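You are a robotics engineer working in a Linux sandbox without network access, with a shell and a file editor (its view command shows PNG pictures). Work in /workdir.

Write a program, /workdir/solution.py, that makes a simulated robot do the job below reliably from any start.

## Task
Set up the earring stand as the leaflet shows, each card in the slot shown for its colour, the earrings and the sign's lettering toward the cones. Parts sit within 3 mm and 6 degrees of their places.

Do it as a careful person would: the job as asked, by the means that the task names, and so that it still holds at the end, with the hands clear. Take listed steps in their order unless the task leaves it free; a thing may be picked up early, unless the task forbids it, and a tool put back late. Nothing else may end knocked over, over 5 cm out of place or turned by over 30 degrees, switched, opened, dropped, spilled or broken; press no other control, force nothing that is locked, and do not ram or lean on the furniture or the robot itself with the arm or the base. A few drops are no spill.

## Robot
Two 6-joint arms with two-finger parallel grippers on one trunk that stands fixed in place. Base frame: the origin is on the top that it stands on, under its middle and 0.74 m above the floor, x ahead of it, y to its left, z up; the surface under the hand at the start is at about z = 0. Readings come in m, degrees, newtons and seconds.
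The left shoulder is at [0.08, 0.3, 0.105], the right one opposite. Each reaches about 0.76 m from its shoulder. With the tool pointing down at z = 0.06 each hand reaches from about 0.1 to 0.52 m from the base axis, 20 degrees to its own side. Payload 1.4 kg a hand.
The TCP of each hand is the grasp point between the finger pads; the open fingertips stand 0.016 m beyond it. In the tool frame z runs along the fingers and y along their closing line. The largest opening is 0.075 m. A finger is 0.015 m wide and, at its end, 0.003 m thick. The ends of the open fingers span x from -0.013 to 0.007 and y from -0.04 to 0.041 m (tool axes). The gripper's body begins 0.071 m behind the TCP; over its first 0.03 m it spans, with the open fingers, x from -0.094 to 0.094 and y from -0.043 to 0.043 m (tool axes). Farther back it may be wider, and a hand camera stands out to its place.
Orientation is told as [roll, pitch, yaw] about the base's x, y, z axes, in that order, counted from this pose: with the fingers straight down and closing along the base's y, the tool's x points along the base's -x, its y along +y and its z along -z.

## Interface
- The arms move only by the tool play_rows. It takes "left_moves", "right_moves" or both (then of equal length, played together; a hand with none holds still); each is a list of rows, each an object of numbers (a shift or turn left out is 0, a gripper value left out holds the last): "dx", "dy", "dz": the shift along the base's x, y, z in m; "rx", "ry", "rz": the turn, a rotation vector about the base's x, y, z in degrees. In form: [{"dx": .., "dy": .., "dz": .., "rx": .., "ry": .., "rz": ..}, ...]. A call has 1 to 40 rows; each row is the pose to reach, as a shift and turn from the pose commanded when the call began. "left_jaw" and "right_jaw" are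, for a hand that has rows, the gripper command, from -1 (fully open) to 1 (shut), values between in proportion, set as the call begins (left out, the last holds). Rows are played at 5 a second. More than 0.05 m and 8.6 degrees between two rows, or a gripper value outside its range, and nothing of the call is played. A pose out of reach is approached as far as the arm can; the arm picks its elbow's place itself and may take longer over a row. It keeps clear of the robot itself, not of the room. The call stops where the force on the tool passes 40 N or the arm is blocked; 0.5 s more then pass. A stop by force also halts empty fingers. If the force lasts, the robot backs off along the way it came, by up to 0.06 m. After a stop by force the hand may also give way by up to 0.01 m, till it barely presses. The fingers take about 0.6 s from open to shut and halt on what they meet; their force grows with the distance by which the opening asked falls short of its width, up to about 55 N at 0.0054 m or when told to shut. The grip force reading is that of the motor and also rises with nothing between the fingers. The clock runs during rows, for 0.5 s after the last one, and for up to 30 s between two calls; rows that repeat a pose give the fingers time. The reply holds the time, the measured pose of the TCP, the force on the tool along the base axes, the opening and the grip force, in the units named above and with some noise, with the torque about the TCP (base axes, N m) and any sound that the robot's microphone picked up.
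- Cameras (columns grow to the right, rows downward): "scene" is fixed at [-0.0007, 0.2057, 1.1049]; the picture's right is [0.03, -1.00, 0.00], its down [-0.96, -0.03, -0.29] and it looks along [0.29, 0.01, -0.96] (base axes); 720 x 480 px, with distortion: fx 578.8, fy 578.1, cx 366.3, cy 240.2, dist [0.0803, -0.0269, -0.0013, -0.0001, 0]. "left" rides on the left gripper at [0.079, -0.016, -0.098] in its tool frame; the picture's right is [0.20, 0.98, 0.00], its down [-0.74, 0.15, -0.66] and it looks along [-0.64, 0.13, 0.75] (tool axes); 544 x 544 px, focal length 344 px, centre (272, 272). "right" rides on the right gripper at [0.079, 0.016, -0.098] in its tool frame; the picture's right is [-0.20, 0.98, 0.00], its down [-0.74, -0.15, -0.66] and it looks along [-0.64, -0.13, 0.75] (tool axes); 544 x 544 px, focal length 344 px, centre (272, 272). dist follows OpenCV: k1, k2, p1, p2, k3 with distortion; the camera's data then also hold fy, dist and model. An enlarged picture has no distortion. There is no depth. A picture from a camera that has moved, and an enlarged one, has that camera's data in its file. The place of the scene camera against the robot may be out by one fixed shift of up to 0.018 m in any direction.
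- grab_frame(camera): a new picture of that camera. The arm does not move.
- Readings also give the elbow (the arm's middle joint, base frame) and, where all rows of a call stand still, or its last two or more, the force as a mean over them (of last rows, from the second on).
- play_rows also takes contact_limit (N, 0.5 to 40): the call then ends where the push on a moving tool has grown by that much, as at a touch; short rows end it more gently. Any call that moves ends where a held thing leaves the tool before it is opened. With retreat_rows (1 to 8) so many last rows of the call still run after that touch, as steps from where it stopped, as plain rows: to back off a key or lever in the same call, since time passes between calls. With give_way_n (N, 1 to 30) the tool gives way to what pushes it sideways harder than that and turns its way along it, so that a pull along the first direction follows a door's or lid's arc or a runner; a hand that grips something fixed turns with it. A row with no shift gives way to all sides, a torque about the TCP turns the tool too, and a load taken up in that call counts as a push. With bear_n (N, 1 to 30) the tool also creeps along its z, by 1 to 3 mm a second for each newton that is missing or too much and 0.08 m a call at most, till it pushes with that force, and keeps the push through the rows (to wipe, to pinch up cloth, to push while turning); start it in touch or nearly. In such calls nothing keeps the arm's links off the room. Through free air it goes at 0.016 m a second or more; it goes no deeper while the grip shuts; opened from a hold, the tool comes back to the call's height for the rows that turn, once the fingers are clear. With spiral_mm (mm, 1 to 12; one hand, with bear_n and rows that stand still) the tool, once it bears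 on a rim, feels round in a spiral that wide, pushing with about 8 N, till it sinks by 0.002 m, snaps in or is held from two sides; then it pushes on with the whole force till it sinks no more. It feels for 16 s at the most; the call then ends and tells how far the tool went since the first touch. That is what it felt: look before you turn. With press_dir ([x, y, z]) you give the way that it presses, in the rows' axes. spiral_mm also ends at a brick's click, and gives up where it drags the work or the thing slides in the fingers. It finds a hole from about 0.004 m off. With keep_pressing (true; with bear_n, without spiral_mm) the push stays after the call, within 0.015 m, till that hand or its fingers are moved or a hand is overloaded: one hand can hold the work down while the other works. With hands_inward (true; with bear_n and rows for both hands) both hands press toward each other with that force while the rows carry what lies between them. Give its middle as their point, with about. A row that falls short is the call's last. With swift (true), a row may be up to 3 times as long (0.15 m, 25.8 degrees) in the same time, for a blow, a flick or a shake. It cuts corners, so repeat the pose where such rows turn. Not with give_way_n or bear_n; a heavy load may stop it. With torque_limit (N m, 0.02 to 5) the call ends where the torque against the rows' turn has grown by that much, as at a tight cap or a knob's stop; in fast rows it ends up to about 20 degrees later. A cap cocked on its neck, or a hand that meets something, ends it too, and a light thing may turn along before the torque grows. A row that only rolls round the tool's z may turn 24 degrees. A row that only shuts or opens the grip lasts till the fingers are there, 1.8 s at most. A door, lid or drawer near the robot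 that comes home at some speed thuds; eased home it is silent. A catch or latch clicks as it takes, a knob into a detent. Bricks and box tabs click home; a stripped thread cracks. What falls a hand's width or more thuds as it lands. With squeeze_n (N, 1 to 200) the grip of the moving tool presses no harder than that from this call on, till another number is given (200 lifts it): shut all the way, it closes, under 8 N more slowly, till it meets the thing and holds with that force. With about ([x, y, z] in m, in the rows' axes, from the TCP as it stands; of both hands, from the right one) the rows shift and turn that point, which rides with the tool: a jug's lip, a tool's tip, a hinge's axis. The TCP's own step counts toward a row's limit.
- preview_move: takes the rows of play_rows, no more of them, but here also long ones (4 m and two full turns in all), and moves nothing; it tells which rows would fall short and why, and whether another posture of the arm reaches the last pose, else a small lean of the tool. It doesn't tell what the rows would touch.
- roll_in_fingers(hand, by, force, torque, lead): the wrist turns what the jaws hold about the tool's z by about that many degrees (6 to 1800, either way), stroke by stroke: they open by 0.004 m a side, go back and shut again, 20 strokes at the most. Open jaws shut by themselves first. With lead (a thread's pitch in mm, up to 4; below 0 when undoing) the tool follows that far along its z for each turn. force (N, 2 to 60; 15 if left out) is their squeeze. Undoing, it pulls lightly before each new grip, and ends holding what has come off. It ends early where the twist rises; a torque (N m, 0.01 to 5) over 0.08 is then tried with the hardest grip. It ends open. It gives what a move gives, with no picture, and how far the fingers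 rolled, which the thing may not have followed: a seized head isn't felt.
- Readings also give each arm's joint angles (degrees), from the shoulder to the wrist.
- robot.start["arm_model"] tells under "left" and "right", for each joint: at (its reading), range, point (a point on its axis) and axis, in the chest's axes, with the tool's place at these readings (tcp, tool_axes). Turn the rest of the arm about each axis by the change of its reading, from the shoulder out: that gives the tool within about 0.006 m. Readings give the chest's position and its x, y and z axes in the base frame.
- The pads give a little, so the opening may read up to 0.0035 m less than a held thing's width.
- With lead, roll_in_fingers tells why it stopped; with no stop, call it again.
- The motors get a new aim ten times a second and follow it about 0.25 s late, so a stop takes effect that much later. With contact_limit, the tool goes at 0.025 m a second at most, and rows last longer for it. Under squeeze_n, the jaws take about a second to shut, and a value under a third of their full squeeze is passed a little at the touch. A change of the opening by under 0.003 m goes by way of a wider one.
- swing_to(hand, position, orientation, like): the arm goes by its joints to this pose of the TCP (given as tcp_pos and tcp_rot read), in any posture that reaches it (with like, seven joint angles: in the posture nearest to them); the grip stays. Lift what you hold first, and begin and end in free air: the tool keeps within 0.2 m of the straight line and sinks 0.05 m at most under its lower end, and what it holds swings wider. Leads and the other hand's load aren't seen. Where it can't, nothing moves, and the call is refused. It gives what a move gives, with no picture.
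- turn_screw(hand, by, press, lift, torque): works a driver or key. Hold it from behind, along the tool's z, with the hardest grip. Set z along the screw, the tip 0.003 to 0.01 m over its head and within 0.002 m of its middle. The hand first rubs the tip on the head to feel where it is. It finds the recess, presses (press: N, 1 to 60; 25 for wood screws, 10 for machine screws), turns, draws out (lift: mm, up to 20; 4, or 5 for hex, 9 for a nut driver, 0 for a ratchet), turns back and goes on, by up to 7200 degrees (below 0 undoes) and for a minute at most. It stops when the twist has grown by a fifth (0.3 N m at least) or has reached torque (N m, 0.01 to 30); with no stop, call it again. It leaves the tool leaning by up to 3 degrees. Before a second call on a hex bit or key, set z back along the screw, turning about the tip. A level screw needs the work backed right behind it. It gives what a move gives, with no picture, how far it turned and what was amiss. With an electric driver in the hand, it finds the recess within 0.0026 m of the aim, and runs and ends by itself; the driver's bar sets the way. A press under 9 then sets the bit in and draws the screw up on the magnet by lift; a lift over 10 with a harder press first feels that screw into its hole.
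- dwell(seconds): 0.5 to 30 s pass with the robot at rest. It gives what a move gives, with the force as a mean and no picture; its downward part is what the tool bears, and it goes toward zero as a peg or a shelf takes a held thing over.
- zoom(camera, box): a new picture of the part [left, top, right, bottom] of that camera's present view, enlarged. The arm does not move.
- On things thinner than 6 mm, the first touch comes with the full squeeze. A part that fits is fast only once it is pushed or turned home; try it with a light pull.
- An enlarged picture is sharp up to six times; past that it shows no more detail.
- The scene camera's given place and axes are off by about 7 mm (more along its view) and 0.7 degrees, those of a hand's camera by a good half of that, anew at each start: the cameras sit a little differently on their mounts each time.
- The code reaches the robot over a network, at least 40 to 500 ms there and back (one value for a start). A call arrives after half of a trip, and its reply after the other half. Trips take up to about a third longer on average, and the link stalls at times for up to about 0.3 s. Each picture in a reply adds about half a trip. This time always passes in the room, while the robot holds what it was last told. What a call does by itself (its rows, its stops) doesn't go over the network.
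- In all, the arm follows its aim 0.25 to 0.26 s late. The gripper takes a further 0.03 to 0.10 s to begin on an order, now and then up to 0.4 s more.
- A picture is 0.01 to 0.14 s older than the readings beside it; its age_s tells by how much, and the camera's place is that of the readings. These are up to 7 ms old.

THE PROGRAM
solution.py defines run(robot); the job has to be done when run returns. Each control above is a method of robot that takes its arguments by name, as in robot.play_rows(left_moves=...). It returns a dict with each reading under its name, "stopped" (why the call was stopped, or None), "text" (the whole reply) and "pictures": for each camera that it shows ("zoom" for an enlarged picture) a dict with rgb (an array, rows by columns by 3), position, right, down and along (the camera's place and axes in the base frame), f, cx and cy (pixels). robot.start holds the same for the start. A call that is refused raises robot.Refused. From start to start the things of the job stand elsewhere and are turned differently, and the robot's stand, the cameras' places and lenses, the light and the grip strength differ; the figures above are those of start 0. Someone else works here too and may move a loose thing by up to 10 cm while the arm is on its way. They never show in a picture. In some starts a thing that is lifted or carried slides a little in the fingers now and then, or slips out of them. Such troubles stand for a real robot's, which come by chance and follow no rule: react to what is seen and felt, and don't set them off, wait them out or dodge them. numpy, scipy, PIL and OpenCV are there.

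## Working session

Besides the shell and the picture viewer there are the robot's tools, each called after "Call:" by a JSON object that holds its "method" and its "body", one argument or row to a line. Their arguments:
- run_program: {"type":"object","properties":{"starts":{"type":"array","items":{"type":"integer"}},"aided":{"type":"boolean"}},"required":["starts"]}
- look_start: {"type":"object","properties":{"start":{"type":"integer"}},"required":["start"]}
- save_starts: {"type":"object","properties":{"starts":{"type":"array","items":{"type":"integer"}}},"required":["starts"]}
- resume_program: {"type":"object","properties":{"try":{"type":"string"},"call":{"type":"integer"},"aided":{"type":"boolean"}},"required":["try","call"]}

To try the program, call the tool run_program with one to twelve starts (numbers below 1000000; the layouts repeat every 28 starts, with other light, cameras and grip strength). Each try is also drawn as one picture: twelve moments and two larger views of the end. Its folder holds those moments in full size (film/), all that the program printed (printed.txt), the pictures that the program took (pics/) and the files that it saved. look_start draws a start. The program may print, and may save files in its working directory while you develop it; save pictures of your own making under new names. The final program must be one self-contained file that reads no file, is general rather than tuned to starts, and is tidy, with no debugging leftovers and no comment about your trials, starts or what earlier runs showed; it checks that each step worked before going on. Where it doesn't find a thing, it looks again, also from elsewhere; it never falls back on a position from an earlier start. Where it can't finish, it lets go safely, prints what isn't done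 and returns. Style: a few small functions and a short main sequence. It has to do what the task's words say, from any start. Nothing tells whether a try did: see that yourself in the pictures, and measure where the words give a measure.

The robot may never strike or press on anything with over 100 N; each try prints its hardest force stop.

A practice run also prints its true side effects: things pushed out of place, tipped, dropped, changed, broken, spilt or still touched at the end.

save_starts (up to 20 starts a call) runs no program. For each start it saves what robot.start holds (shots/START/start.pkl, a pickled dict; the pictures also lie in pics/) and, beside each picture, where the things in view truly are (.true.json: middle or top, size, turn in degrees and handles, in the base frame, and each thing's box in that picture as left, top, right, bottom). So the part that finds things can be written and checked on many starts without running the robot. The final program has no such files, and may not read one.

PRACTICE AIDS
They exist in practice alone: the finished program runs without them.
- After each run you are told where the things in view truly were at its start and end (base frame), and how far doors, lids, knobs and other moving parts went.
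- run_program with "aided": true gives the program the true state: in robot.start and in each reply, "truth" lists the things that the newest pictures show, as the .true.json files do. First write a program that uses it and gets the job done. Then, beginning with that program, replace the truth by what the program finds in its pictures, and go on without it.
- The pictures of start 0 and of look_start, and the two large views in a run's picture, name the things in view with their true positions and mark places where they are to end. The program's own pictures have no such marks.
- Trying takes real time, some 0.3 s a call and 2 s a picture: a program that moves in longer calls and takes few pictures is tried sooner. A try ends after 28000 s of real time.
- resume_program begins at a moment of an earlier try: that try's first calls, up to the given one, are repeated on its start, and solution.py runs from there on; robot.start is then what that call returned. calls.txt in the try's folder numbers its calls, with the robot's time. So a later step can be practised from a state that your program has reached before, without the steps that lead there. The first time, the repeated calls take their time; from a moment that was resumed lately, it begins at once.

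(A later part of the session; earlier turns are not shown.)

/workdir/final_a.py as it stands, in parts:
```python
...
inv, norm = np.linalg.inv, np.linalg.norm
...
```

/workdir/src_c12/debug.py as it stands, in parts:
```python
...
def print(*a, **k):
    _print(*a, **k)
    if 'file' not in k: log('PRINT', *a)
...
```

Call:
{"method": "run_program", "body": {
  "starts": [252,253,254,255,256,257,258,259,260,261,262,263]
}}

```text
start 252: the program ran to its end; ended at 1684 s after 779 calls; force stops 0; side effects: none; picture: runs/028_start252/film.png
truly, at the start (base frame, m): slate plinth middle [0.305, 0.239, 0.018], turned -94.0 degrees; stepped side middle [0.454, 0.626, 0.112], turned 0.0 degrees; slotted rail middle [0.116, 0.53, 0.013], turned -80.0 degrees; ring cone middle [0.363, -0.127, 0.036], turned -8.0 degrees; stepped side middle [0.455, 0.482, 0.112], turned 0.0 degrees; slotted rail middle [0.308, 0.551, 0.022], turned 110.0 degrees; ring cone middle [0.409, -0.238, 0.027], turned -119.0 degrees; red display card middle [0.408, -0.088, 0.044], turned -90.0 degrees; white display card middle [0.328, -0.144, 0.044], turned -90.0 degrees; green display card middle [0.408, 0.024, 0.044], turned -90.0 degrees; pink display card middle [0.328, -0.032, 0.044], turned -90.0 degrees; yellow display card middle [0.328, -0.088, 0.044], turned -90.0 degrees; blue display card middle [0.408, -0.144, 0.044], turned -90.0 degrees; orange display card middle [0.328, 0.024, 0.044], turned -90.0 degrees; black display card middle [0.408, -0.032, 0.044], turned -90.0 degrees; earring sign middle [0.385, 0.551, 0.033], turned -90.0 degrees
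truly, at the end (base frame, m): slate plinth middle [0.305, 0.239, 0.018], turned -94.0 degrees; stepped side middle [0.319, 0.118, 0.107], turned -95.0 degrees; slotted rail middle [0.29, 0.241, 0.06], turned -94.0 degrees; ring cone middle [0.244, 0.301, 0.049], turned 38.0 degrees; stepped side middle [0.337, 0.357, 0.107], turned -95.0 degrees; slotted rail middle [0.338, 0.237, 0.11], turned -94.0 degrees; ring cone middle [0.235, 0.189, 0.049], turned -118.0 degrees; red display card middle [0.29, 0.325, 0.093], turned -94.0 degrees; white display card middle [0.286, 0.269, 0.093], turned -94.0 degrees; green display card middle [0.282, 0.214, 0.093], turned -94.0 degrees; pink display card middle [0.279, 0.157, 0.093], turned -94.0 degrees; yellow display card middle [0.338, 0.321, 0.143], turned -94.0 degrees; blue display card middle [0.335, 0.266, 0.143], turned -94.0 degrees; orange display card middle [0.33, 0.209, 0.143], turned -94.0 degrees; black display card middle [0.326, 0.153, 0.143], turned -94.0 degrees; earring sign middle [0.376, 0.233, 0.203], turned -94.0 degrees
Trying again: the rail isn't where it was
Trying again: the cone isn't where it was
The stand is set up.

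start 253: the program ran to its end; ended at 1002 s after 479 calls; force stops 0; side effects: none; picture: runs/028_start253/film.png
truly, at the start (base frame, m): slate plinth middle [0.287, 0.054, 0.018], turned -90.0 degrees; stepped side middle [0.447, 0.43, 0.112], turned 0.0 degrees; slotted rail middle [0.575, 0.404, 0.013], turned 71.0 degrees; ring cone middle [0.285, -0.298, 0.036], turned -60.0 degrees; stepped side middle [0.447, 0.286, 0.112], turned 0.0 degrees; slotted rail middle [0.137, 0.143, 0.013], turned -93.0 degrees; ring cone middle [0.458, -0.034, 0.027], turned -171.0 degrees; red display card middle [0.408, -0.288, 0.044], turned -90.0 degrees; white display card middle [0.328, -0.344, 0.044], turned -90.0 degrees; green display card middle [0.408, -0.176, 0.044], turned -90.0 degrees; pink display card middle [0.328, -0.232, 0.044], turned -90.0 degrees; yellow display card middle [0.328, -0.288, 0.044], turned -90.0 degrees; blue display card middle [0.408, -0.344, 0.044], turned -90.0 degrees; orange display card middle [0.328, -0.176, 0.044], turned -90.0 degrees; black display card middle [0.408, -0.232, 0.044], turned -90.0 degrees; earring sign middle [0.377, 0.355, 0.033], turned -90.0 degrees
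truly, at the end (base frame, m): slate plinth middle [0.287, 0.054, 0.018], turned -90.0 degrees; stepped side middle [0.311, 0.174, 0.107], turned -90.0 degrees; slotted rail middle [0.32, 0.053, 0.11], turned -91.0 degrees; ring cone middle [0.222, 0.11, 0.049], turned -23.0 degrees; stepped side middle [0.309, -0.067, 0.107], turned -90.0 degrees; slotted rail middle [0.272, 0.054, 0.06], turned -91.0 degrees; ring cone middle [0.22, -0.002, 0.049], turned 80.0 degrees; red display card middle [0.267, 0.138, 0.093], turned -91.0 degrees; white display card middle [0.268, 0.082, 0.093], turned -91.0 degrees; green display card middle [0.266, 0.026, 0.093], turned -91.0 degrees; pink display card middle [0.267, -0.03, 0.093], turned -91.0 degrees; yellow display card middle [0.315, 0.137, 0.143], turned -91.0 degrees; blue display card middle [0.315, 0.082, 0.143], turned -91.0 degrees; orange display card middle [0.315, 0.026, 0.143], turned -91.0 degrees; black display card middle [0.313, -0.031, 0.143], turned -91.0 degrees; earring sign middle [0.358, 0.053, 0.203], turned -91.0 degrees
Trying again: the cone isn't where it was
The stand is set up.

start 254: the program ran to its end; ended at 1449 s after 709 calls; force stops 0; side effects: none; picture: runs/028_start254/film.png
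truly, at the start (base frame, m): slate plinth middle [0.282, 0.216, 0.018], turned 18.0 degrees; stepped side middle [0.452, 0.616, 0.112], turned -4.0 degrees; slotted rail middle [0.284, 0.581, 0.022], turned 84.0 degrees; ring cone middle [0.144, -0.158, 0.01], turned 54.0 degrees; stepped side middle [0.442, 0.472, 0.112], turned -4.0 degrees; slotted rail middle [0.242, 0.556, 0.022], turned -94.0 degrees; ring cone middle [0.134, -0.015, 0.027], turned 54.0 degrees; red display card middle [0.408, -0.088, 0.044], turned -90.0 degrees; white display card middle [0.328, -0.144, 0.044], turned -90.0 degrees; green display card middle [0.408, 0.024, 0.044], turned -90.0 degrees; pink display card middle [0.328, -0.032, 0.044], turned -90.0 degrees; yellow display card middle [0.328, -0.088, 0.044], turned -90.0 degrees; blue display card middle [0.408, -0.144, 0.044], turned -90.0 degrees; orange display card middle [0.328, 0.024, 0.044], turned -90.0 degrees; black display card middle [0.408, -0.032, 0.044], turned -90.0 degrees; earring sign middle [0.377, 0.546, 0.033], turned -94.0 degrees
truly, at the end (base frame, m): slate plinth middle [0.282, 0.216, 0.018], turned 18.0 degrees; stepped side middle [0.389, 0.275, 0.107], turned 18.0 degrees; slotted rail middle [0.272, 0.247, 0.11], turned 18.0 degrees; ring cone middle [0.356, 0.17, 0.049], turned -75.0 degrees; stepped side middle [0.161, 0.202, 0.107], turned 18.0 degrees; slotted rail middle [0.286, 0.202, 0.06], turned -162.0 degrees; ring cone middle [0.249, 0.136, 0.049], turned 49.0 degrees; red display card middle [0.208, 0.172, 0.093], turned 18.0 degrees; white display card middle [0.262, 0.188, 0.093], turned 18.0 degrees; green display card middle [0.315, 0.205, 0.093], turned 18.0 degrees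; pink display card middle [0.368, 0.223, 0.093], turned 18.0 degrees; yellow display card middle [0.193, 0.218, 0.143], turned 18.0 degrees; blue display card middle [0.246, 0.234, 0.143], turned 18.0 degrees; orange display card middle [0.3, 0.252, 0.143], turned 18.0 degrees; black display card middle [0.354, 0.268, 0.143], turned 18.0 degrees; earring sign middle [0.26, 0.284, 0.203], turned 18.0 degrees
Trying again: no free way was found
Trying again: no free way was found
The stand is set up.

start 255: the program ran to its end; ended at 1240 s after 704 calls; force stops 0; side effects: none; picture: runs/028_start255/film.png
truly, at the start (base frame, m): slate plinth middle [0.338, 0.247, 0.018], turned 12.0 degrees; stepped side middle [0.45, 0.62, 0.112], turned 0.0 degrees; slotted rail middle [0.327, 0.574, 0.022], turned -93.0 degrees; ring cone middle [0.277, -0.271, 0.011], turned -79.0 degrees; stepped side middle [0.45, 0.476, 0.112], turned 0.0 degrees; slotted rail middle [0.159, 0.469, 0.019], turned -3.0 degrees; ring cone middle [0.393, -0.218, 0.027], turned -144.0 degrees; red display card middle [0.408, -0.088, 0.044], turned -90.0 degrees; white display card middle [0.328, -0.144, 0.044], turned -90.0 degrees; green display card middle [0.408, 0.024, 0.044], turned -90.0 degrees; pink display card middle [0.328, -0.032, 0.044], turned -90.0 degrees; yellow display card middle [0.328, -0.088, 0.044], turned -90.0 degrees; blue display card middle [0.408, -0.144, 0.044], turned -90.0 degrees; orange display card middle [0.328, 0.024, 0.044], turned -90.0 degrees; black display card middle [0.408, -0.032, 0.044], turned -90.0 degrees; earring sign middle [0.38, 0.545, 0.033], turned -90.0 degrees
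truly, at the end (base frame, m): slate plinth middle [0.338, 0.247, 0.018], turned 12.0 degrees; stepped side middle [0.451, 0.295, 0.107], turned 12.0 degrees; slotted rail middle [0.332, 0.279, 0.11], turned -168.0 degrees; ring cone middle [0.406, 0.194, 0.049], turned 144.0 degrees; stepped side middle [0.216, 0.244, 0.107], turned 12.0 degrees; slotted rail middle [0.341, 0.232, 0.06], turned 12.0 degrees; ring cone middle [0.297, 0.171, 0.049], turned -87.0 degrees; red display card middle [0.261, 0.209, 0.093], turned 12.0 degrees; white display card middle [0.316, 0.22, 0.093], turned 12.0 degrees; green display card middle [0.369, 0.232, 0.093], turned 12.0 degrees; pink display card middle [0.424, 0.245, 0.093], turned 12.0 degrees; yellow display card middle [0.25, 0.256, 0.143], turned 12.0 degrees; blue display card middle [0.305, 0.268, 0.143], turned 12.0 degrees; orange display card middle [0.36, 0.28, 0.143], turned 12.0 degrees; black display card middle [0.415, 0.292, 0.143], turned 12.0 degrees; earring sign middle [0.323, 0.316, 0.203], turned 12.0 degrees
Trying again: the goal is out of reach
Trying again: the sign isn't where it was
Trying again: the cone isn't where it was
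The stand is set up.

start 256: the program ran to its end; ended at 1117 s after 597 calls; force stops 0; side effects: none; picture: runs/028_start256/film.png
truly, at the start (base frame, m): slate plinth middle [0.332, 0.171, 0.018], turned -166.0 degrees; stepped side middle [0.4, 0.571, 0.112], turned 7.0 degrees; slotted rail middle [0.495, 0.529, 0.013], turned -82.0 degrees; ring cone middle [0.223, -0.166, 0.036], turned 19.0 degrees; stepped side middle [0.419, 0.428, 0.112], turned 7.0 degrees; slotted rail middle [0.198, 0.532, 0.022], turned -117.0 degrees; ring cone middle [0.276, 0.003, 0.027], turned 11.0 degrees; red display card middle [0.408, -0.188, 0.044], turned -90.0 degrees; white display card middle [0.328, -0.244, 0.044], turned -90.0 degrees; green display card middle [0.408, -0.076, 0.044], turned -90.0 degrees; pink display card middle [0.328, -0.132, 0.044], turned -90.0 degrees; yellow display card middle [0.328, -0.188, 0.044], turned -90.0 degrees; blue display card middle [0.408, -0.244, 0.044], turned -90.0 degrees; orange display card middle [0.328, -0.076, 0.044], turned -90.0 degrees; black display card middle [0.408, -0.132, 0.044], turned -90.0 degrees; earring sign middle [0.34, 0.488, 0.033], turned -83.0 degrees
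truly, at the end (base frame, m): slate plinth middle [0.332, 0.171, 0.018], turned -166.0 degrees; stepped side middle [0.222, 0.12, 0.107], turned -166.0 degrees; slotted rail middle [0.34, 0.14, 0.11], turned -166.0 degrees; ring cone middle [0.262, 0.221, 0.049], turned -106.0 degrees; stepped side middle [0.454, 0.179, 0.107], turned -166.0 degrees; slotted rail middle [0.328, 0.186, 0.06], turned -166.0 degrees; ring cone middle [0.37, 0.249, 0.049], turned -113.0 degrees; red display card middle [0.409, 0.211, 0.093], turned -166.0 degrees; white display card middle [0.353, 0.197, 0.093], turned -166.0 degrees; green display card middle [0.299, 0.184, 0.093], turned -166.0 degrees; pink display card middle [0.246, 0.17, 0.093], turned -166.0 degrees; yellow display card middle [0.42, 0.165, 0.143], turned -166.0 degrees; blue display card middle [0.367, 0.152, 0.143], turned -166.0 degrees; orange display card middle [0.311, 0.137, 0.143], turned -166.0 degrees; black display card middle [0.257, 0.124, 0.143], turned -166.0 degrees; earring sign middle [0.349, 0.102, 0.203], turned -166.0 degrees
Trying again: the goal is out of reach
The stand is set up.

start 257: the program ran to its end; ended at 1617 s after 810 calls; force stops 0; side effects: none; picture: runs/028_start257/film.png
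truly, at the start (base frame, m): slate plinth middle [0.266, 0.14, 0.018], turned 6.0 degrees; stepped side middle [0.445, 0.527, 0.112], turned -4.0 degrees; slotted rail middle [0.412, 0.573, 0.022], turned -91.0 degrees; ring cone middle [0.467, 0.121, 0.027], turned -112.0 degrees; stepped side middle [0.436, 0.383, 0.112], turned -4.0 degrees; slotted rail middle [0.182, 0.512, 0.013], turned -95.0 degrees; ring cone middle [0.458, -0.335, 0.027], turned 166.0 degrees; red display card middle [0.408, -0.188, 0.044], turned -90.0 degrees; white display card middle [0.328, -0.244, 0.044], turned -90.0 degrees; green display card middle [0.408, -0.076, 0.044], turned -90.0 degrees; pink display card middle [0.328, -0.132, 0.044], turned -90.0 degrees; yellow display card middle [0.328, -0.188, 0.044], turned -90.0 degrees; blue display card middle [0.408, -0.244, 0.044], turned -90.0 degrees; black display card middle [0.408, -0.132, 0.044], turned -90.0 degrees; earring sign middle [0.37, 0.456, 0.033], turned -94.0 degrees; card board middle [0.339, -0.16, 0.012], turned -90.0 degrees
truly, at the end (base frame, m): slate plinth middle [0.266, 0.14, 0.018], turned 6.0 degrees; stepped side middle [0.383, 0.176, 0.107], turned 6.0 degrees; slotted rail middle [0.267, 0.125, 0.06], turned -174.0 degrees; ring cone middle [0.218, 0.069, 0.049], turned 25.0 degrees; stepped side middle [0.144, 0.15, 0.107], turned 6.0 degrees; slotted rail middle [0.263, 0.173, 0.11], turned -174.0 degrees; ring cone middle [0.328, 0.081, 0.049], turned -160.0 degrees; red display card middle [0.184, 0.111, 0.093], turned 6.0 degrees; white display card middle [0.24, 0.116, 0.093], turned 6.0 degrees; green display card middle [0.295, 0.123, 0.093], turned 6.0 degrees; pink display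 card middle [0.351, 0.129, 0.093], turned 6.0 degrees; yellow display card middle [0.18, 0.158, 0.143], turned 6.0 degrees; blue display card middle [0.235, 0.165, 0.143], turned 6.0 degrees; orange display card middle [0.292, 0.17, 0.143], turned 6.0 degrees; black display card middle [0.347, 0.177, 0.143], turned 6.0 degrees; earring sign middle [0.258, 0.211, 0.203], turned 6.0 degrees
Trying again: the right arm was stopped: stopped in row 40 (right hand): the held thing left the tool; the commanded pose is now the measured one
The stand is set up.

start 258: the program ran to its end; ended at 982 s after 489 calls; force stops 0; side effects: none; picture: runs/028_start258/film.png
truly, at the start (base frame, m): slate plinth middle [0.239, 0.047, 0.018], turned -175.0 degrees; stepped side middle [0.447, 0.43, 0.112], turned 0.0 degrees; slotted rail middle [0.309, 0.355, 0.022], turned -90.0 degrees; ring cone middle [0.456, -0.339, 0.036], turned 25.0 degrees; stepped side middle [0.447, 0.286, 0.112], turned 0.0 degrees; slotted rail middle [0.241, 0.355, 0.022], turned -90.0 degrees; ring cone middle [0.577, -0.22, 0.027], turned -103.0 degrees; red display card middle [0.408, -0.288, 0.044], turned -90.0 degrees; white display card middle [0.328, -0.344, 0.044], turned -90.0 degrees; green display card middle [0.408, -0.176, 0.044], turned -90.0 degrees; pink display card middle [0.328, -0.232, 0.044], turned -90.0 degrees; yellow display card middle [0.328, -0.288, 0.044], turned -90.0 degrees; blue display card middle [0.408, -0.344, 0.044], turned -90.0 degrees; orange display card middle [0.328, -0.176, 0.044], turned -90.0 degrees; black display card middle [0.408, -0.232, 0.044], turned -90.0 degrees; earring sign middle [0.377, 0.355, 0.033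], turned -90.0 degrees
truly, at the end (base frame, m): slate plinth middle [0.239, 0.047, 0.018], turned -175.0 degrees; stepped side middle [0.122, 0.013, 0.107], turned -175.0 degrees; slotted rail middle [0.242, 0.015, 0.11], turned -175.0 degrees; ring cone middle [0.177, 0.108, 0.049], turned -170.0 degrees; stepped side middle [0.361, 0.035, 0.107], turned -175.0 degrees; slotted rail middle [0.238, 0.062, 0.06], turned -175.0 degrees; ring cone middle [0.289, 0.118, 0.049], turned 175.0 degrees; red display card middle [0.321, 0.074, 0.093], turned -175.0 degrees; white display card middle [0.265, 0.069, 0.093], turned -175.0 degrees; green display card middle [0.209, 0.064, 0.093], turned -175.0 degrees; pink display card middle [0.154, 0.059, 0.093], turned -175.0 degrees; yellow display card middle [0.325, 0.027, 0.143], turned -175.0 degrees; blue display card middle [0.269, 0.022, 0.143], turned -175.0 degrees; orange display card middle [0.213, 0.017, 0.143], turned -175.0 degrees; black display card middle [0.159, 0.012, 0.143], turned -175.0 degrees; earring sign middle [0.246, -0.024, 0.203], turned -175.0 degrees
The stand is set up.

start 259: the program ran to its end; ended at 925 s after 504 calls; force stops 0; side effects: none; picture: runs/028_start259/film.png
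truly, at the start (base frame, m): slate plinth middle [0.234, 0.039, 0.018], turned -150.0 degrees; stepped side middle [0.447, 0.43, 0.112], turned 0.0 degrees; slotted rail middle [0.309, 0.355, 0.022], turned -90.0 degrees; ring cone middle [0.37, -0.371, 0.036], turned 52.0 degrees; stepped side middle [0.447, 0.286, 0.112], turned 0.0 degrees; slotted rail middle [0.192, 0.387, 0.02], turned -108.0 degrees; ring cone middle [0.471, 0.042, 0.027], turned 145.0 degrees; red display card middle [0.408, -0.288, 0.044], turned -90.0 degrees; white display card middle [0.328, -0.344, 0.044], turned -90.0 degrees; green display card middle [0.408, -0.176, 0.044], turned -90.0 degrees; pink display card middle [0.328, -0.232, 0.044], turned -90.0 degrees; yellow display card middle [0.328, -0.288, 0.044], turned -90.0 degrees; blue display card middle [0.408, -0.344, 0.044], turned -90.0 degrees; black display card middle [0.408, -0.232, 0.044], turned -90.0 degrees; earring sign middle [0.377, 0.355, 0.033], turned -90.0 degrees; card board middle [0.339, -0.26, 0.012], turned -90.0 degrees
truly, at the end (base frame, m): slate plinth middle [0.234, 0.039, 0.018], turned -150.0 degrees; stepped side middle [0.142, -0.04, 0.107], turned -150.0 degrees; slotted rail middle [0.227, 0.053, 0.06], turned -150.0 degrees; ring cone middle [0.153, 0.069, 0.049], turned 141.0 degrees; stepped side middle [0.35, 0.079, 0.107], turned -150.0 degrees; slotted rail middle [0.251, 0.011, 0.11], turned 30.0 degrees; ring cone middle [0.251, 0.124, 0.049], turned 140.0 degrees; red display card middle [0.298, 0.099, 0.093], turned -150.0 degrees; white display card middle [0.248, 0.071, 0.093], turned -150.0 degrees; green display card middle [0.2, 0.043, 0.093], turned -150.0 degrees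; pink display card middle [0.152, 0.015, 0.093], turned -150.0 degrees; yellow display card middle [0.321, 0.058, 0.143], turned -150.0 degrees; blue display card middle [0.273, 0.03, 0.143], turned -150.0 degrees; orange display card middle [0.223, 0.001, 0.143], turned -150.0 degrees; black display card middle [0.176, -0.026, 0.143], turned -150.0 degrees; earring sign middle [0.27, -0.022, 0.203], turned -150.0 degrees
Trying again: the rail isn't where it was
The stand is set up.

start 260: the program ran to its end; ended at 1231 s after 577 calls; force stops 0; side effects: none; picture: runs/028_start260/film.png
truly, at the start (base frame, m): slate plinth middle [0.34, 0.235, 0.018], turned 180.0 degrees; stepped side middle [0.446, 0.656, 0.112], turned 2.0 degrees; slotted rail middle [0.122, 0.527, 0.013], turned 95.0 degrees; ring cone middle [0.167, -0.056, 0.027], turned 1.0 degrees; stepped side middle [0.45, 0.512, 0.112], turned 2.0 degrees; slotted rail middle [0.281, 0.554, 0.022], turned -60.0 degrees; ring cone middle [0.368, -0.13, 0.036], turned 56.0 degrees; red display card middle [0.408, -0.088, 0.044], turned -90.0 degrees; white display card middle [0.328, -0.144, 0.044], turned -90.0 degrees; green display card middle [0.408, 0.024, 0.044], turned -90.0 degrees; pink display card middle [0.328, -0.032, 0.044], turned -90.0 degrees; yellow display card middle [0.328, -0.088, 0.044], turned -90.0 degrees; blue display card middle [0.408, -0.144, 0.044], turned -90.0 degrees; orange display card middle [0.328, 0.024, 0.044], turned -90.0 degrees; black display card middle [0.408, -0.032, 0.044], turned -90.0 degrees; earring sign middle [0.378, 0.579, 0.033], turned -88.0 degrees
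truly, at the end (base frame, m): slate plinth middle [0.34, 0.235, 0.018], turned 180.0 degrees; stepped side middle [0.22, 0.213, 0.107], turned 180.0 degrees; slotted rail middle [0.34, 0.251, 0.06], turned 0.0 degrees; ring cone middle [0.284, 0.302, 0.049], turned 99.0 degrees; stepped side middle [0.46, 0.212, 0.107], turned 180.0 degrees; slotted rail middle [0.34, 0.203, 0.11], turned 0.0 degrees; ring cone middle [0.396, 0.302, 0.049], turned -12.0 degrees; red display card middle [0.424, 0.255, 0.093], turned 180.0 degrees; white display card middle [0.369, 0.255, 0.093], turned 180.0 degrees; green display card middle [0.312, 0.256, 0.093], turned 180.0 degrees; pink display card middle [0.257, 0.256, 0.093], turned 180.0 degrees; yellow display card middle [0.424, 0.207, 0.143], turned 180.0 degrees; blue display card middle [0.368, 0.207, 0.143], turned 180.0 degrees; orange display card middle [0.312, 0.208, 0.143], turned 180.0 degrees; black display card middle [0.256, 0.209, 0.143], turned 180.0 degrees; earring sign middle [0.339, 0.164, 0.203], turned 180.0 degrees
Trying again: the rail isn't where it was
The stand is set up.

start 261: the program ran to its end; ended at 1575 s after 770 calls; force stops 0; side effects: none; picture: runs/028_start261/film.png
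truly, at the start (base frame, m): slate plinth middle [0.294, 0.043, 0.018], turned -92.0 degrees; stepped side middle [0.447, 0.43, 0.112], turned 0.0 degrees; slotted rail middle [0.309, 0.355, 0.022], turned -90.0 degrees; ring cone middle [0.155, -0.084, 0.027], turned 11.0 degrees; stepped side middle [0.447, 0.286, 0.112], turned 0.0 degrees; slotted rail middle [0.192, 0.347, 0.019], turned 79.0 degrees; ring cone middle [0.461, -0.146, 0.036], turned 123.0 degrees; red display card middle [0.408, -0.288, 0.044], turned -90.0 degrees; white display card middle [0.328, -0.344, 0.044], turned -90.0 degrees; green display card middle [0.408, -0.176, 0.044], turned -90.0 degrees; pink display card middle [0.328, -0.232, 0.044], turned -90.0 degrees; yellow display card middle [0.328, -0.288, 0.044], turned -90.0 degrees; blue display card middle [0.408, -0.344, 0.044], turned -90.0 degrees; orange display card middle [0.328, -0.176, 0.044], turned -90.0 degrees; black display card middle [0.408, -0.232, 0.044], turned -90.0 degrees; earring sign middle [0.377, 0.355, 0.033], turned -90.0 degrees
truly, at the end (base frame, m): slate plinth middle [0.294, 0.043, 0.018], turned -92.0 degrees; stepped side middle [0.322, 0.162, 0.107], turned -92.0 degrees; slotted rail middle [0.326, 0.041, 0.11], turned -92.0 degrees; ring cone middle [0.231, 0.102, 0.049], turned 71.0 degrees; stepped side middle [0.312, -0.078, 0.107], turned -92.0 degrees; slotted rail middle [0.279, 0.043, 0.06], turned -92.0 degrees; ring cone middle [0.225, -0.01, 0.049], turned -39.0 degrees; red display card middle [0.278, 0.127, 0.093], turned -92.0 degrees; white display card middle [0.275, 0.072, 0.093], turned -92.0 degrees; green display card middle [0.273, 0.016, 0.093], turned -92.0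 degrees; pink display card middle [0.27, -0.04, 0.093], turned -93.0 degrees; yellow display card middle [0.324, 0.125, 0.143], turned -92.0 degrees; blue display card middle [0.322, 0.069, 0.143], turned -92.0 degrees; orange display card middle [0.32, 0.013, 0.143], turned -92.0 degrees; black display card middle [0.318, -0.042, 0.143], turned -92.0 degrees; earring sign middle [0.365, 0.041, 0.203], turned -92.0 degrees
Trying again: the rail isn't where it was
Trying again: the left arm was stopped: stopped in row 9 (left hand): the held thing left the tool; the commanded pose is now the measured one
Trying again: the left arm was stopped: stopped in row 15 (left hand): the held thing left the tool; the commanded pose is now the measured one
Trying again: no way to its place was found for the rail
Trying again: no way to its place was found for the rail
Trying again: no way to its place was found for the rail
Trying again: no way to its place was found for the rail
Trying again: no way to its place was found for the rail
Trying again: the rail isn't where it was
Trying again: no way to its place was found for the rail
Trying again: no way to its place was found for the rail
Trying again: no way to its place was found for the rail
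Trying again: no way to its place was found for the rail
Trying again: the hand didn't get to the yellow card
Trying again: the cone isn't where it was
The stand is set up.

start 262: the program ran to its end; ended at 1207 s after 541 calls; force stops 0; side effects: none; picture: runs/028_start262/film.png
truly, at the start (base frame, m): slate plinth middle [0.344, 0.003, 0.018], turned -5.0 degrees; stepped side middle [0.444, 0.437, 0.112], turned -1.0 degrees; slotted rail middle [0.557, 0.41, 0.013], turned 97.0 degrees; ring cone middle [0.257, -0.288, 0.036], turned -132.0 degrees; stepped side middle [0.441, 0.293, 0.112], turned -1.0 degrees; slotted rail middle [0.256, 0.292, 0.022], turned 65.0 degrees; ring cone middle [0.524, -0.265, 0.027], turned -86.0 degrees; red display card middle [0.408, -0.288, 0.044], turned -90.0 degrees; white display card middle [0.328, -0.344, 0.044], turned -90.0 degrees; green display card middle [0.408, -0.176, 0.044], turned -90.0 degrees; pink display card middle [0.328, -0.232, 0.044], turned -90.0 degrees; yellow display card middle [0.328, -0.288, 0.044], turned -90.0 degrees; blue display card middle [0.408, -0.344, 0.044], turned -90.0 degrees; black display card middle [0.408, -0.232, 0.044], turned -90.0 degrees; earring sign middle [0.372, 0.363, 0.033], turned -91.0 degrees; card board middle [0.339, -0.26, 0.012], turned -90.0 degrees
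truly, at the end (base frame, m): slate plinth middle [0.344, 0.003, 0.018], turned -5.0 degrees; stepped side middle [0.466, 0.015, 0.107], turned -5.0 degrees; slotted rail middle [0.347, 0.035, 0.11], turned -5.0 degrees; ring cone middle [0.394, -0.068, 0.049], turned -176.0 degrees; stepped side middle [0.226, 0.035, 0.107], turned -5.0 degrees; slotted rail middle [0.342, -0.013, 0.06], turned -5.0 degrees; ring cone middle [0.282, -0.058, 0.049], turned -62.0 degrees; red display card middle [0.258, -0.011, 0.093], turned -5.0 degrees; white display card middle [0.313, -0.016, 0.093], turned -5.0 degrees; green display card middle [0.369, -0.02, 0.093], turned -5.0 degrees; pink display card middle [0.426, -0.026, 0.093], turned -5.0 degrees; yellow display card middle [0.263, 0.037, 0.143], turned -5.0 degrees; blue display card middle [0.319, 0.033, 0.143], turned -5.0 degrees; orange display card middle [0.375, 0.027, 0.143], turned -5.0 degrees; black display card middle [0.431, 0.023, 0.143], turned -5.0 degrees; earring sign middle [0.35, 0.073, 0.203], turned -5.0 degrees
The stand is set up.

start 263: the program ran to its end; ended at 1902 s after 857 calls; force stops 0; side effects: none; picture: runs/028_start263/film.png
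truly, at the start (base frame, m): slate plinth middle [0.29, 0.198, 0.018], turned -162.0 degrees; stepped side middle [0.412, 0.57, 0.112], turned -3.0 degrees; slotted rail middle [0.294, 0.615, 0.022], turned -95.0 degrees; ring cone middle [0.287, -0.284, 0.027], turned 88.0 degrees; stepped side middle [0.404, 0.427, 0.112], turned -3.0 degrees; slotted rail middle [0.046, 0.517, 0.013], turned -104.0 degrees; ring cone middle [0.173, 0.0, 0.036], turned 70.0 degrees; red display card middle [0.358, -0.138, 0.044], turned -90.0 degrees; green display card middle [0.358, -0.026, 0.044], turned -90.0 degrees; pink display card middle [0.278, -0.082, 0.044], turned -90.0 degrees; yellow display card middle [0.278, -0.138, 0.044], turned -90.0 degrees; blue display card middle [0.358, -0.194, 0.044], turned -90.0 degrees; orange display card middle [0.278, -0.026, 0.044], turned -90.0 degrees; black display card middle [0.358, -0.082, 0.044], turned -90.0 degrees; earring sign middle [0.338, 0.499, 0.033], turned -93.0 degrees; earring stand leaflet middle [0.564, 0.19, 0.133], turned -90.0 degrees
truly, at the end (base frame, m): slate plinth middle [0.29, 0.198, 0.018], turned -162.0 degrees; stepped side middle [0.182, 0.14, 0.107], turned -162.0 degrees; slotted rail middle [0.285, 0.213, 0.06], turned -162.0 degrees; ring cone middle [0.323, 0.277, 0.049], turned 39.0 degrees; stepped side middle [0.411, 0.213, 0.107], turned -162.0 degrees; slotted rail middle [0.299, 0.167, 0.11], turned -162.0 degrees; ring cone middle [0.216, 0.244, 0.049], turned 160.0 degrees; red display card middle [0.363, 0.244, 0.093], turned -162.0 degrees; white display card middle [0.31, 0.226, 0.093], turned -162.0 degrees; green display card middle [0.256, 0.209, 0.093], turned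 -162.0 degrees; pink display card middle [0.204, 0.192, 0.093], turned -162.0 degrees; yellow display card middle [0.378, 0.197, 0.143], turned -162.0 degrees; blue display card middle [0.325, 0.181, 0.143], turned -162.0 degrees; orange display card middle [0.271, 0.163, 0.143], turned -162.0 degrees; black display card middle [0.217, 0.146, 0.143], turned -162.0 degrees; earring sign middle [0.312, 0.13, 0.203], turned -162.0 degrees
Trying again: the left arm was stopped: stopped in row 15 (left hand): the held thing left the tool; the commanded pose is now the measured one
Trying again: the rail isn't where it was
Trying again: the black card didn't go in
Trying again: the black card didn't go in
Trying again: the black card didn't go in
Trying again: the black card isn't where it was
The stand is set up.
```

```bash
cd /workdir; ls runs/028_start252 | head; ls runs/028_start252/film | head -20; ls runs/028_start252/pics | tail -4; cat src/lean.py | head -30; cat runs/028_start252/printed.txt
```

```text
calls.txt
film
film.png
pics
printed.txt
solution.py
00_0s.png
01_46s.png
02_106s.png
03_158s.png
04_265s.png
05_375s.png
06_589s.png
07_825s.png
08_1022s.png
09_1196s.png
10_1479s.png
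11_1684s.png
836_left.json
836_left.png
838_right.json
838_right.png
# final lean of cards, refitted from the review views: lean.py runs...
__name__='x';exec(open('/workdir/src/dims.py').read())
import re
for run in sys.argv[1:]:
    V=pickle.load(open(f'/workdir/runs/{run}/views.pkl','rb'));L=open(f'/workdir/runs/{run}/log.txt').read()
    ns=[int(n) for n in re.findall(r' ov(\d+) ',L[L.rindex('REVIEW'):])];R={}
    for d in [d for d in V if d['n'] in ns]:
        v=load_view(d);P=[t for t in v.things if t.name=='plinth'][0].pose()
        for t in v.things:
            if t.name.endswith(' card') or t.name=='sign':
                t.put(None,t.pose(),np.array([.5,.4,.2,2,.3,.5]));m=align(v,[t]).get(t,0);X=inv(P)@t.pose()
                sd=np.sqrt(v.camera.belief.cov[t.block,t.block][3,3])/RAD
                if m>.7: R.setdefault(t.name[:3],[]).append((np.degrees(np.arcsin(X[2,1])),1/sd**2))
    print(run[-3:],len(ns),' '.join('%s %.1f(%.1f)'%(k,np.average(np.array(r)[:,0],weights=np.array(r)[:,1]),np.std(np.array(r)[:,0])) for k,r in R.items()),flush=True)
Trying again: the rail isn't where it was
Trying again: the cone isn't where it was
The stand is set up.
```

View /workdir/runs/028_start263/film.png

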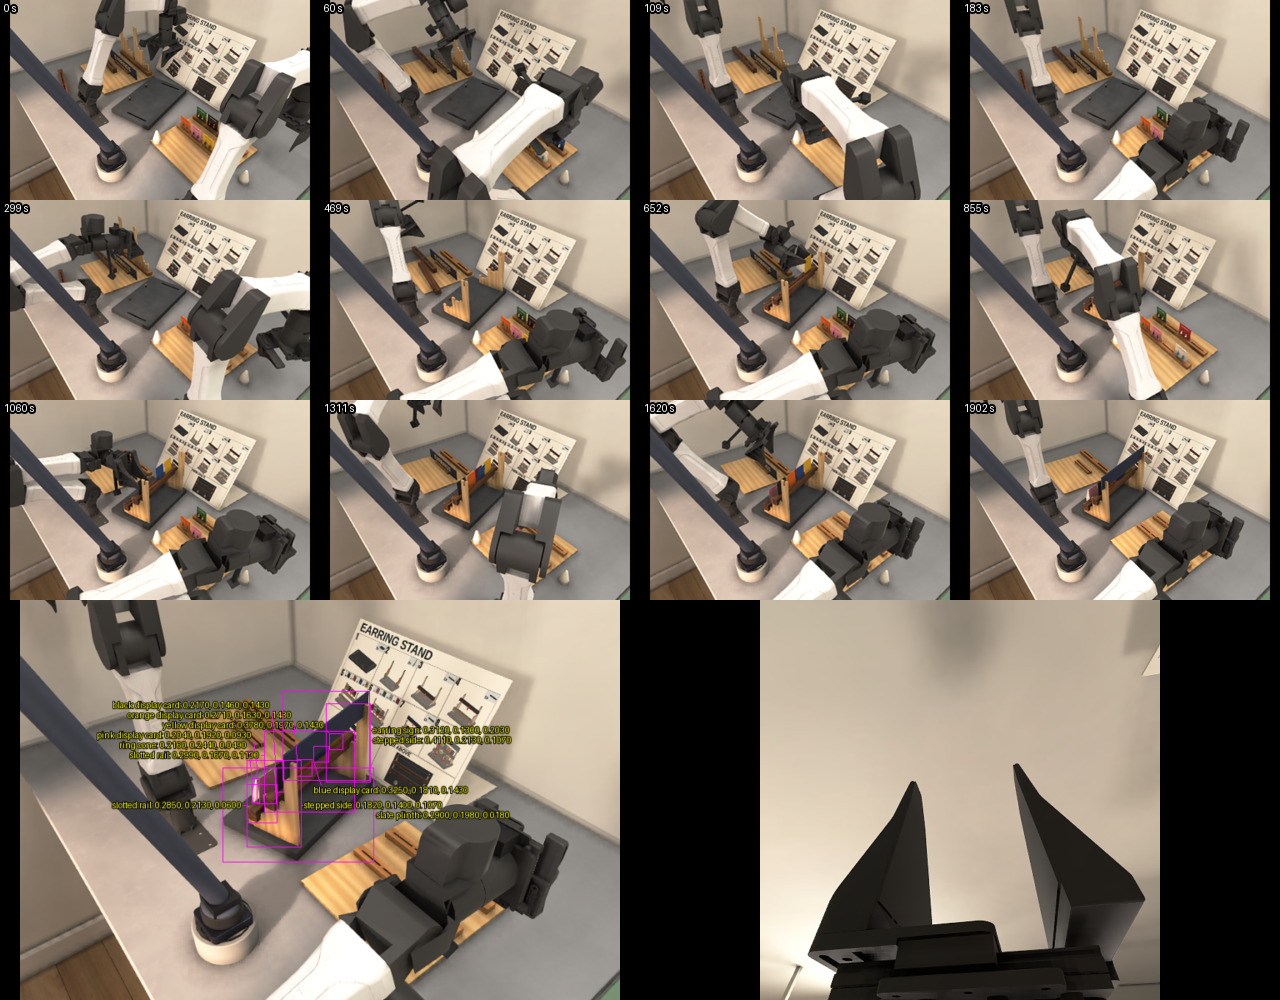

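```bash
cd /workdir; cat > src/front.py <<'E'
# front.py run_prefix: montage of each run's last hand-camera picture
import sys,glob,cv2,numpy as np,os
ims=[]
for d in sorted(glob.glob(f'/workdir/runs/{sys.argv[1]}_start*')):
    fs=[f for f in glob.glob(d+'/pics/*.png') if 'left' in f or 'right' in f]
    f=max(fs,key=lambda f:int(os.path.basename(f).split('_')[0]))
    im=cv2.resize(cv2.imread(f)[:408],(440,330),interpolation=cv2.INTER_AREA);cv2.putText(im,d[-3:],(4,20),0,.7,(0,255,255),2);ims.append(im)
while len(ims)%4: ims.append(0*ims[0])
cv2.imwrite('/workdir/v/front.png',np.vstack([np.hstack(ims[i:i+4]) for i in range(0,len(ims),4)]))
E
python src/front.py 028
cat > src/meas.py <<'E'
# meas.py < lines: start plinth x y turn | sides(2) rails(2) cones(2) red white green pink yellow blue orange black sign, as x y in mm
import sys,numpy as np
for l in sys.stdin:
    v=list(map(float,l.split()));s,px,py,t=v[:4];P=np.array(v[4:]).reshape(-1,2)-[px,py]
    best=None
    for tt in np.arange(t-.5,t+.51,.05):
        c,n=np.cos(np.radians(tt)),np.sin(np.radians(tt));L=P@np.array([[c,-n],[n,c]])
        want=[(np.sign(L[i,0])*120,22.5) for i in (0,1)]+[(0,-15.5 if L[i,1]<10 else 32.5) for i in (2,3)]+[(np.sign(L[i,0])*56,-66) for i in (4,5)]
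        want+=[(x,y-3.7) for y in (-15.5,32.5) for x in (-84,-28,28,84)]+[(0,70.5)]
        e=L-want
        if best is None or (e**2).sum()<(best**2).sum(): best=e
    print(int(s),'worst %.1f mm'%np.linalg.norm(best,axis=1).max(),'cards fore/aft',best[6:14,1].round(1))
E
python src/meas.py <<'E'
252 305 239 -94 319 118 337 357 290 241 338 237 244 301 235 189 290 325 286 269 282 214 279 157 338 321 335 266 330 209 326 153 376 233
253 287 54 -90 311 174 309 -67 320 53 272 54 222 110 220 -2 267 138 268 82 266 26 267 -30 315 137 315 82 315 26 313 -31 358 53
254 282 216 18 389 275 161 202 272 247 286 202 356 170 249 136 208 172 262 188 315 205 368 223 193 218 246 234 300 252 354 268 260 284
255 338 247 12 451 295 216 244 332 279 341 232 406 194 297 171 261 209 316 220 369 232 424 245 250 256 305 268 360 280 415 292 323 316
256 332 171 -166 222 120 454 179 340 140 328 186 262 221 370 249 409 211 353 197 299 184 246 170 420 165 367 152 311 137 257 124 349 102
257 266 140 6 383 176 144 150 267 125 263 173 218 69 328 81 184 111 240 116 295 123 351 129 180 158 235 165 292 170 347 177 258 211
258 239 47 -175 122 13 361 35 242 15 238 62 177 108 289 118 321 74 265 69 209 64 154 59 325 27 269 22 213 17 159 12 246 -24
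259 234 39 -150 142 -40 350 79 227 53 251 11 153 69 251 124 298 99 248 71 200 43 152 15 321 58 273 30 223 1 176 -26 270 -22
260 340 235 180 220 213 460 212 340 251 340 203 284 302 396 302 424 255 369 255 312 256 257 256 424 207 368 207 312 208 256 209 339 164
261 294 43 -92 322 162 312 -78 326 41 279 43 231 102 225 -10 278 127 275 72 273 16 270 -40 324 125 322 69 320 13 318 -42 365 41
262 344 3 -5 466 15 226 35 347 35 342 -13 394 -68 282 -58 258 -11 313 -16 369 -20 426 -26 263 37 319 33 375 27 431 23 350 73
263 290 198 -162 182 140 411 213 285 213 299 167 323 277 216 244 363 244 310 226 256 209 204 192 378 197 325 181 271 163 217 146 312 130
E
```

```text
252 worst 2.4 mm cards fore/aft [-2.3 -2.  -1.8 -0.5 -2.1 -0.9 -1.6 -1.3]
253 worst 2.2 mm cards fore/aft [-1.5 -0.  -1.6 -0.1 -1.5 -1.  -0.6 -2.1]
254 worst 1.5 mm cards fore/aft [-0.2 -1.4 -1.3 -0.3  0.2 -0.7  0.  -1.2]
255 worst 2.7 mm cards fore/aft [-1.7 -2.5 -2.  -0.9 -1.4 -1.3 -1.2 -1.1]
256 worst 2.2 mm cards fore/aft [-0.6 -0.8 -1.5 -1.  -1.3 -1.8 -1.  -1.7]
257 worst 2.1 mm cards fore/aft [-0.8 -1.9 -0.8 -0.8 -1.7 -0.6 -1.8 -0.7]
258 worst 1.7 mm cards fore/aft [-0.2 -0.3 -0.5 -0.5 -1.  -1.2 -1.3 -1.3]
259 worst 2.2 mm cards fore/aft [-1.  -1.6 -1.2 -0.8 -2.  -1.6 -1.3 -1.3]
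260 worst 2.3 mm cards fore/aft [-1.3 -1.  -1.6 -1.3 -1.3 -1.  -1.6 -2.3]
261 worst 2.5 mm cards fore/aft [-0.4 -1.  -0.6 -1.2 -2.3 -1.9 -1.5 -1.2]
262 worst 2.7 mm cards fore/aft [-2.2 -2.4 -1.5 -2.5 -2.  -1.1 -2.2 -1.3]
263 worst 2.5 mm cards fore/aft [-2.4 -1.4 -1.6 -1.2 -1.1 -2.  -1.2 -1.5]
```

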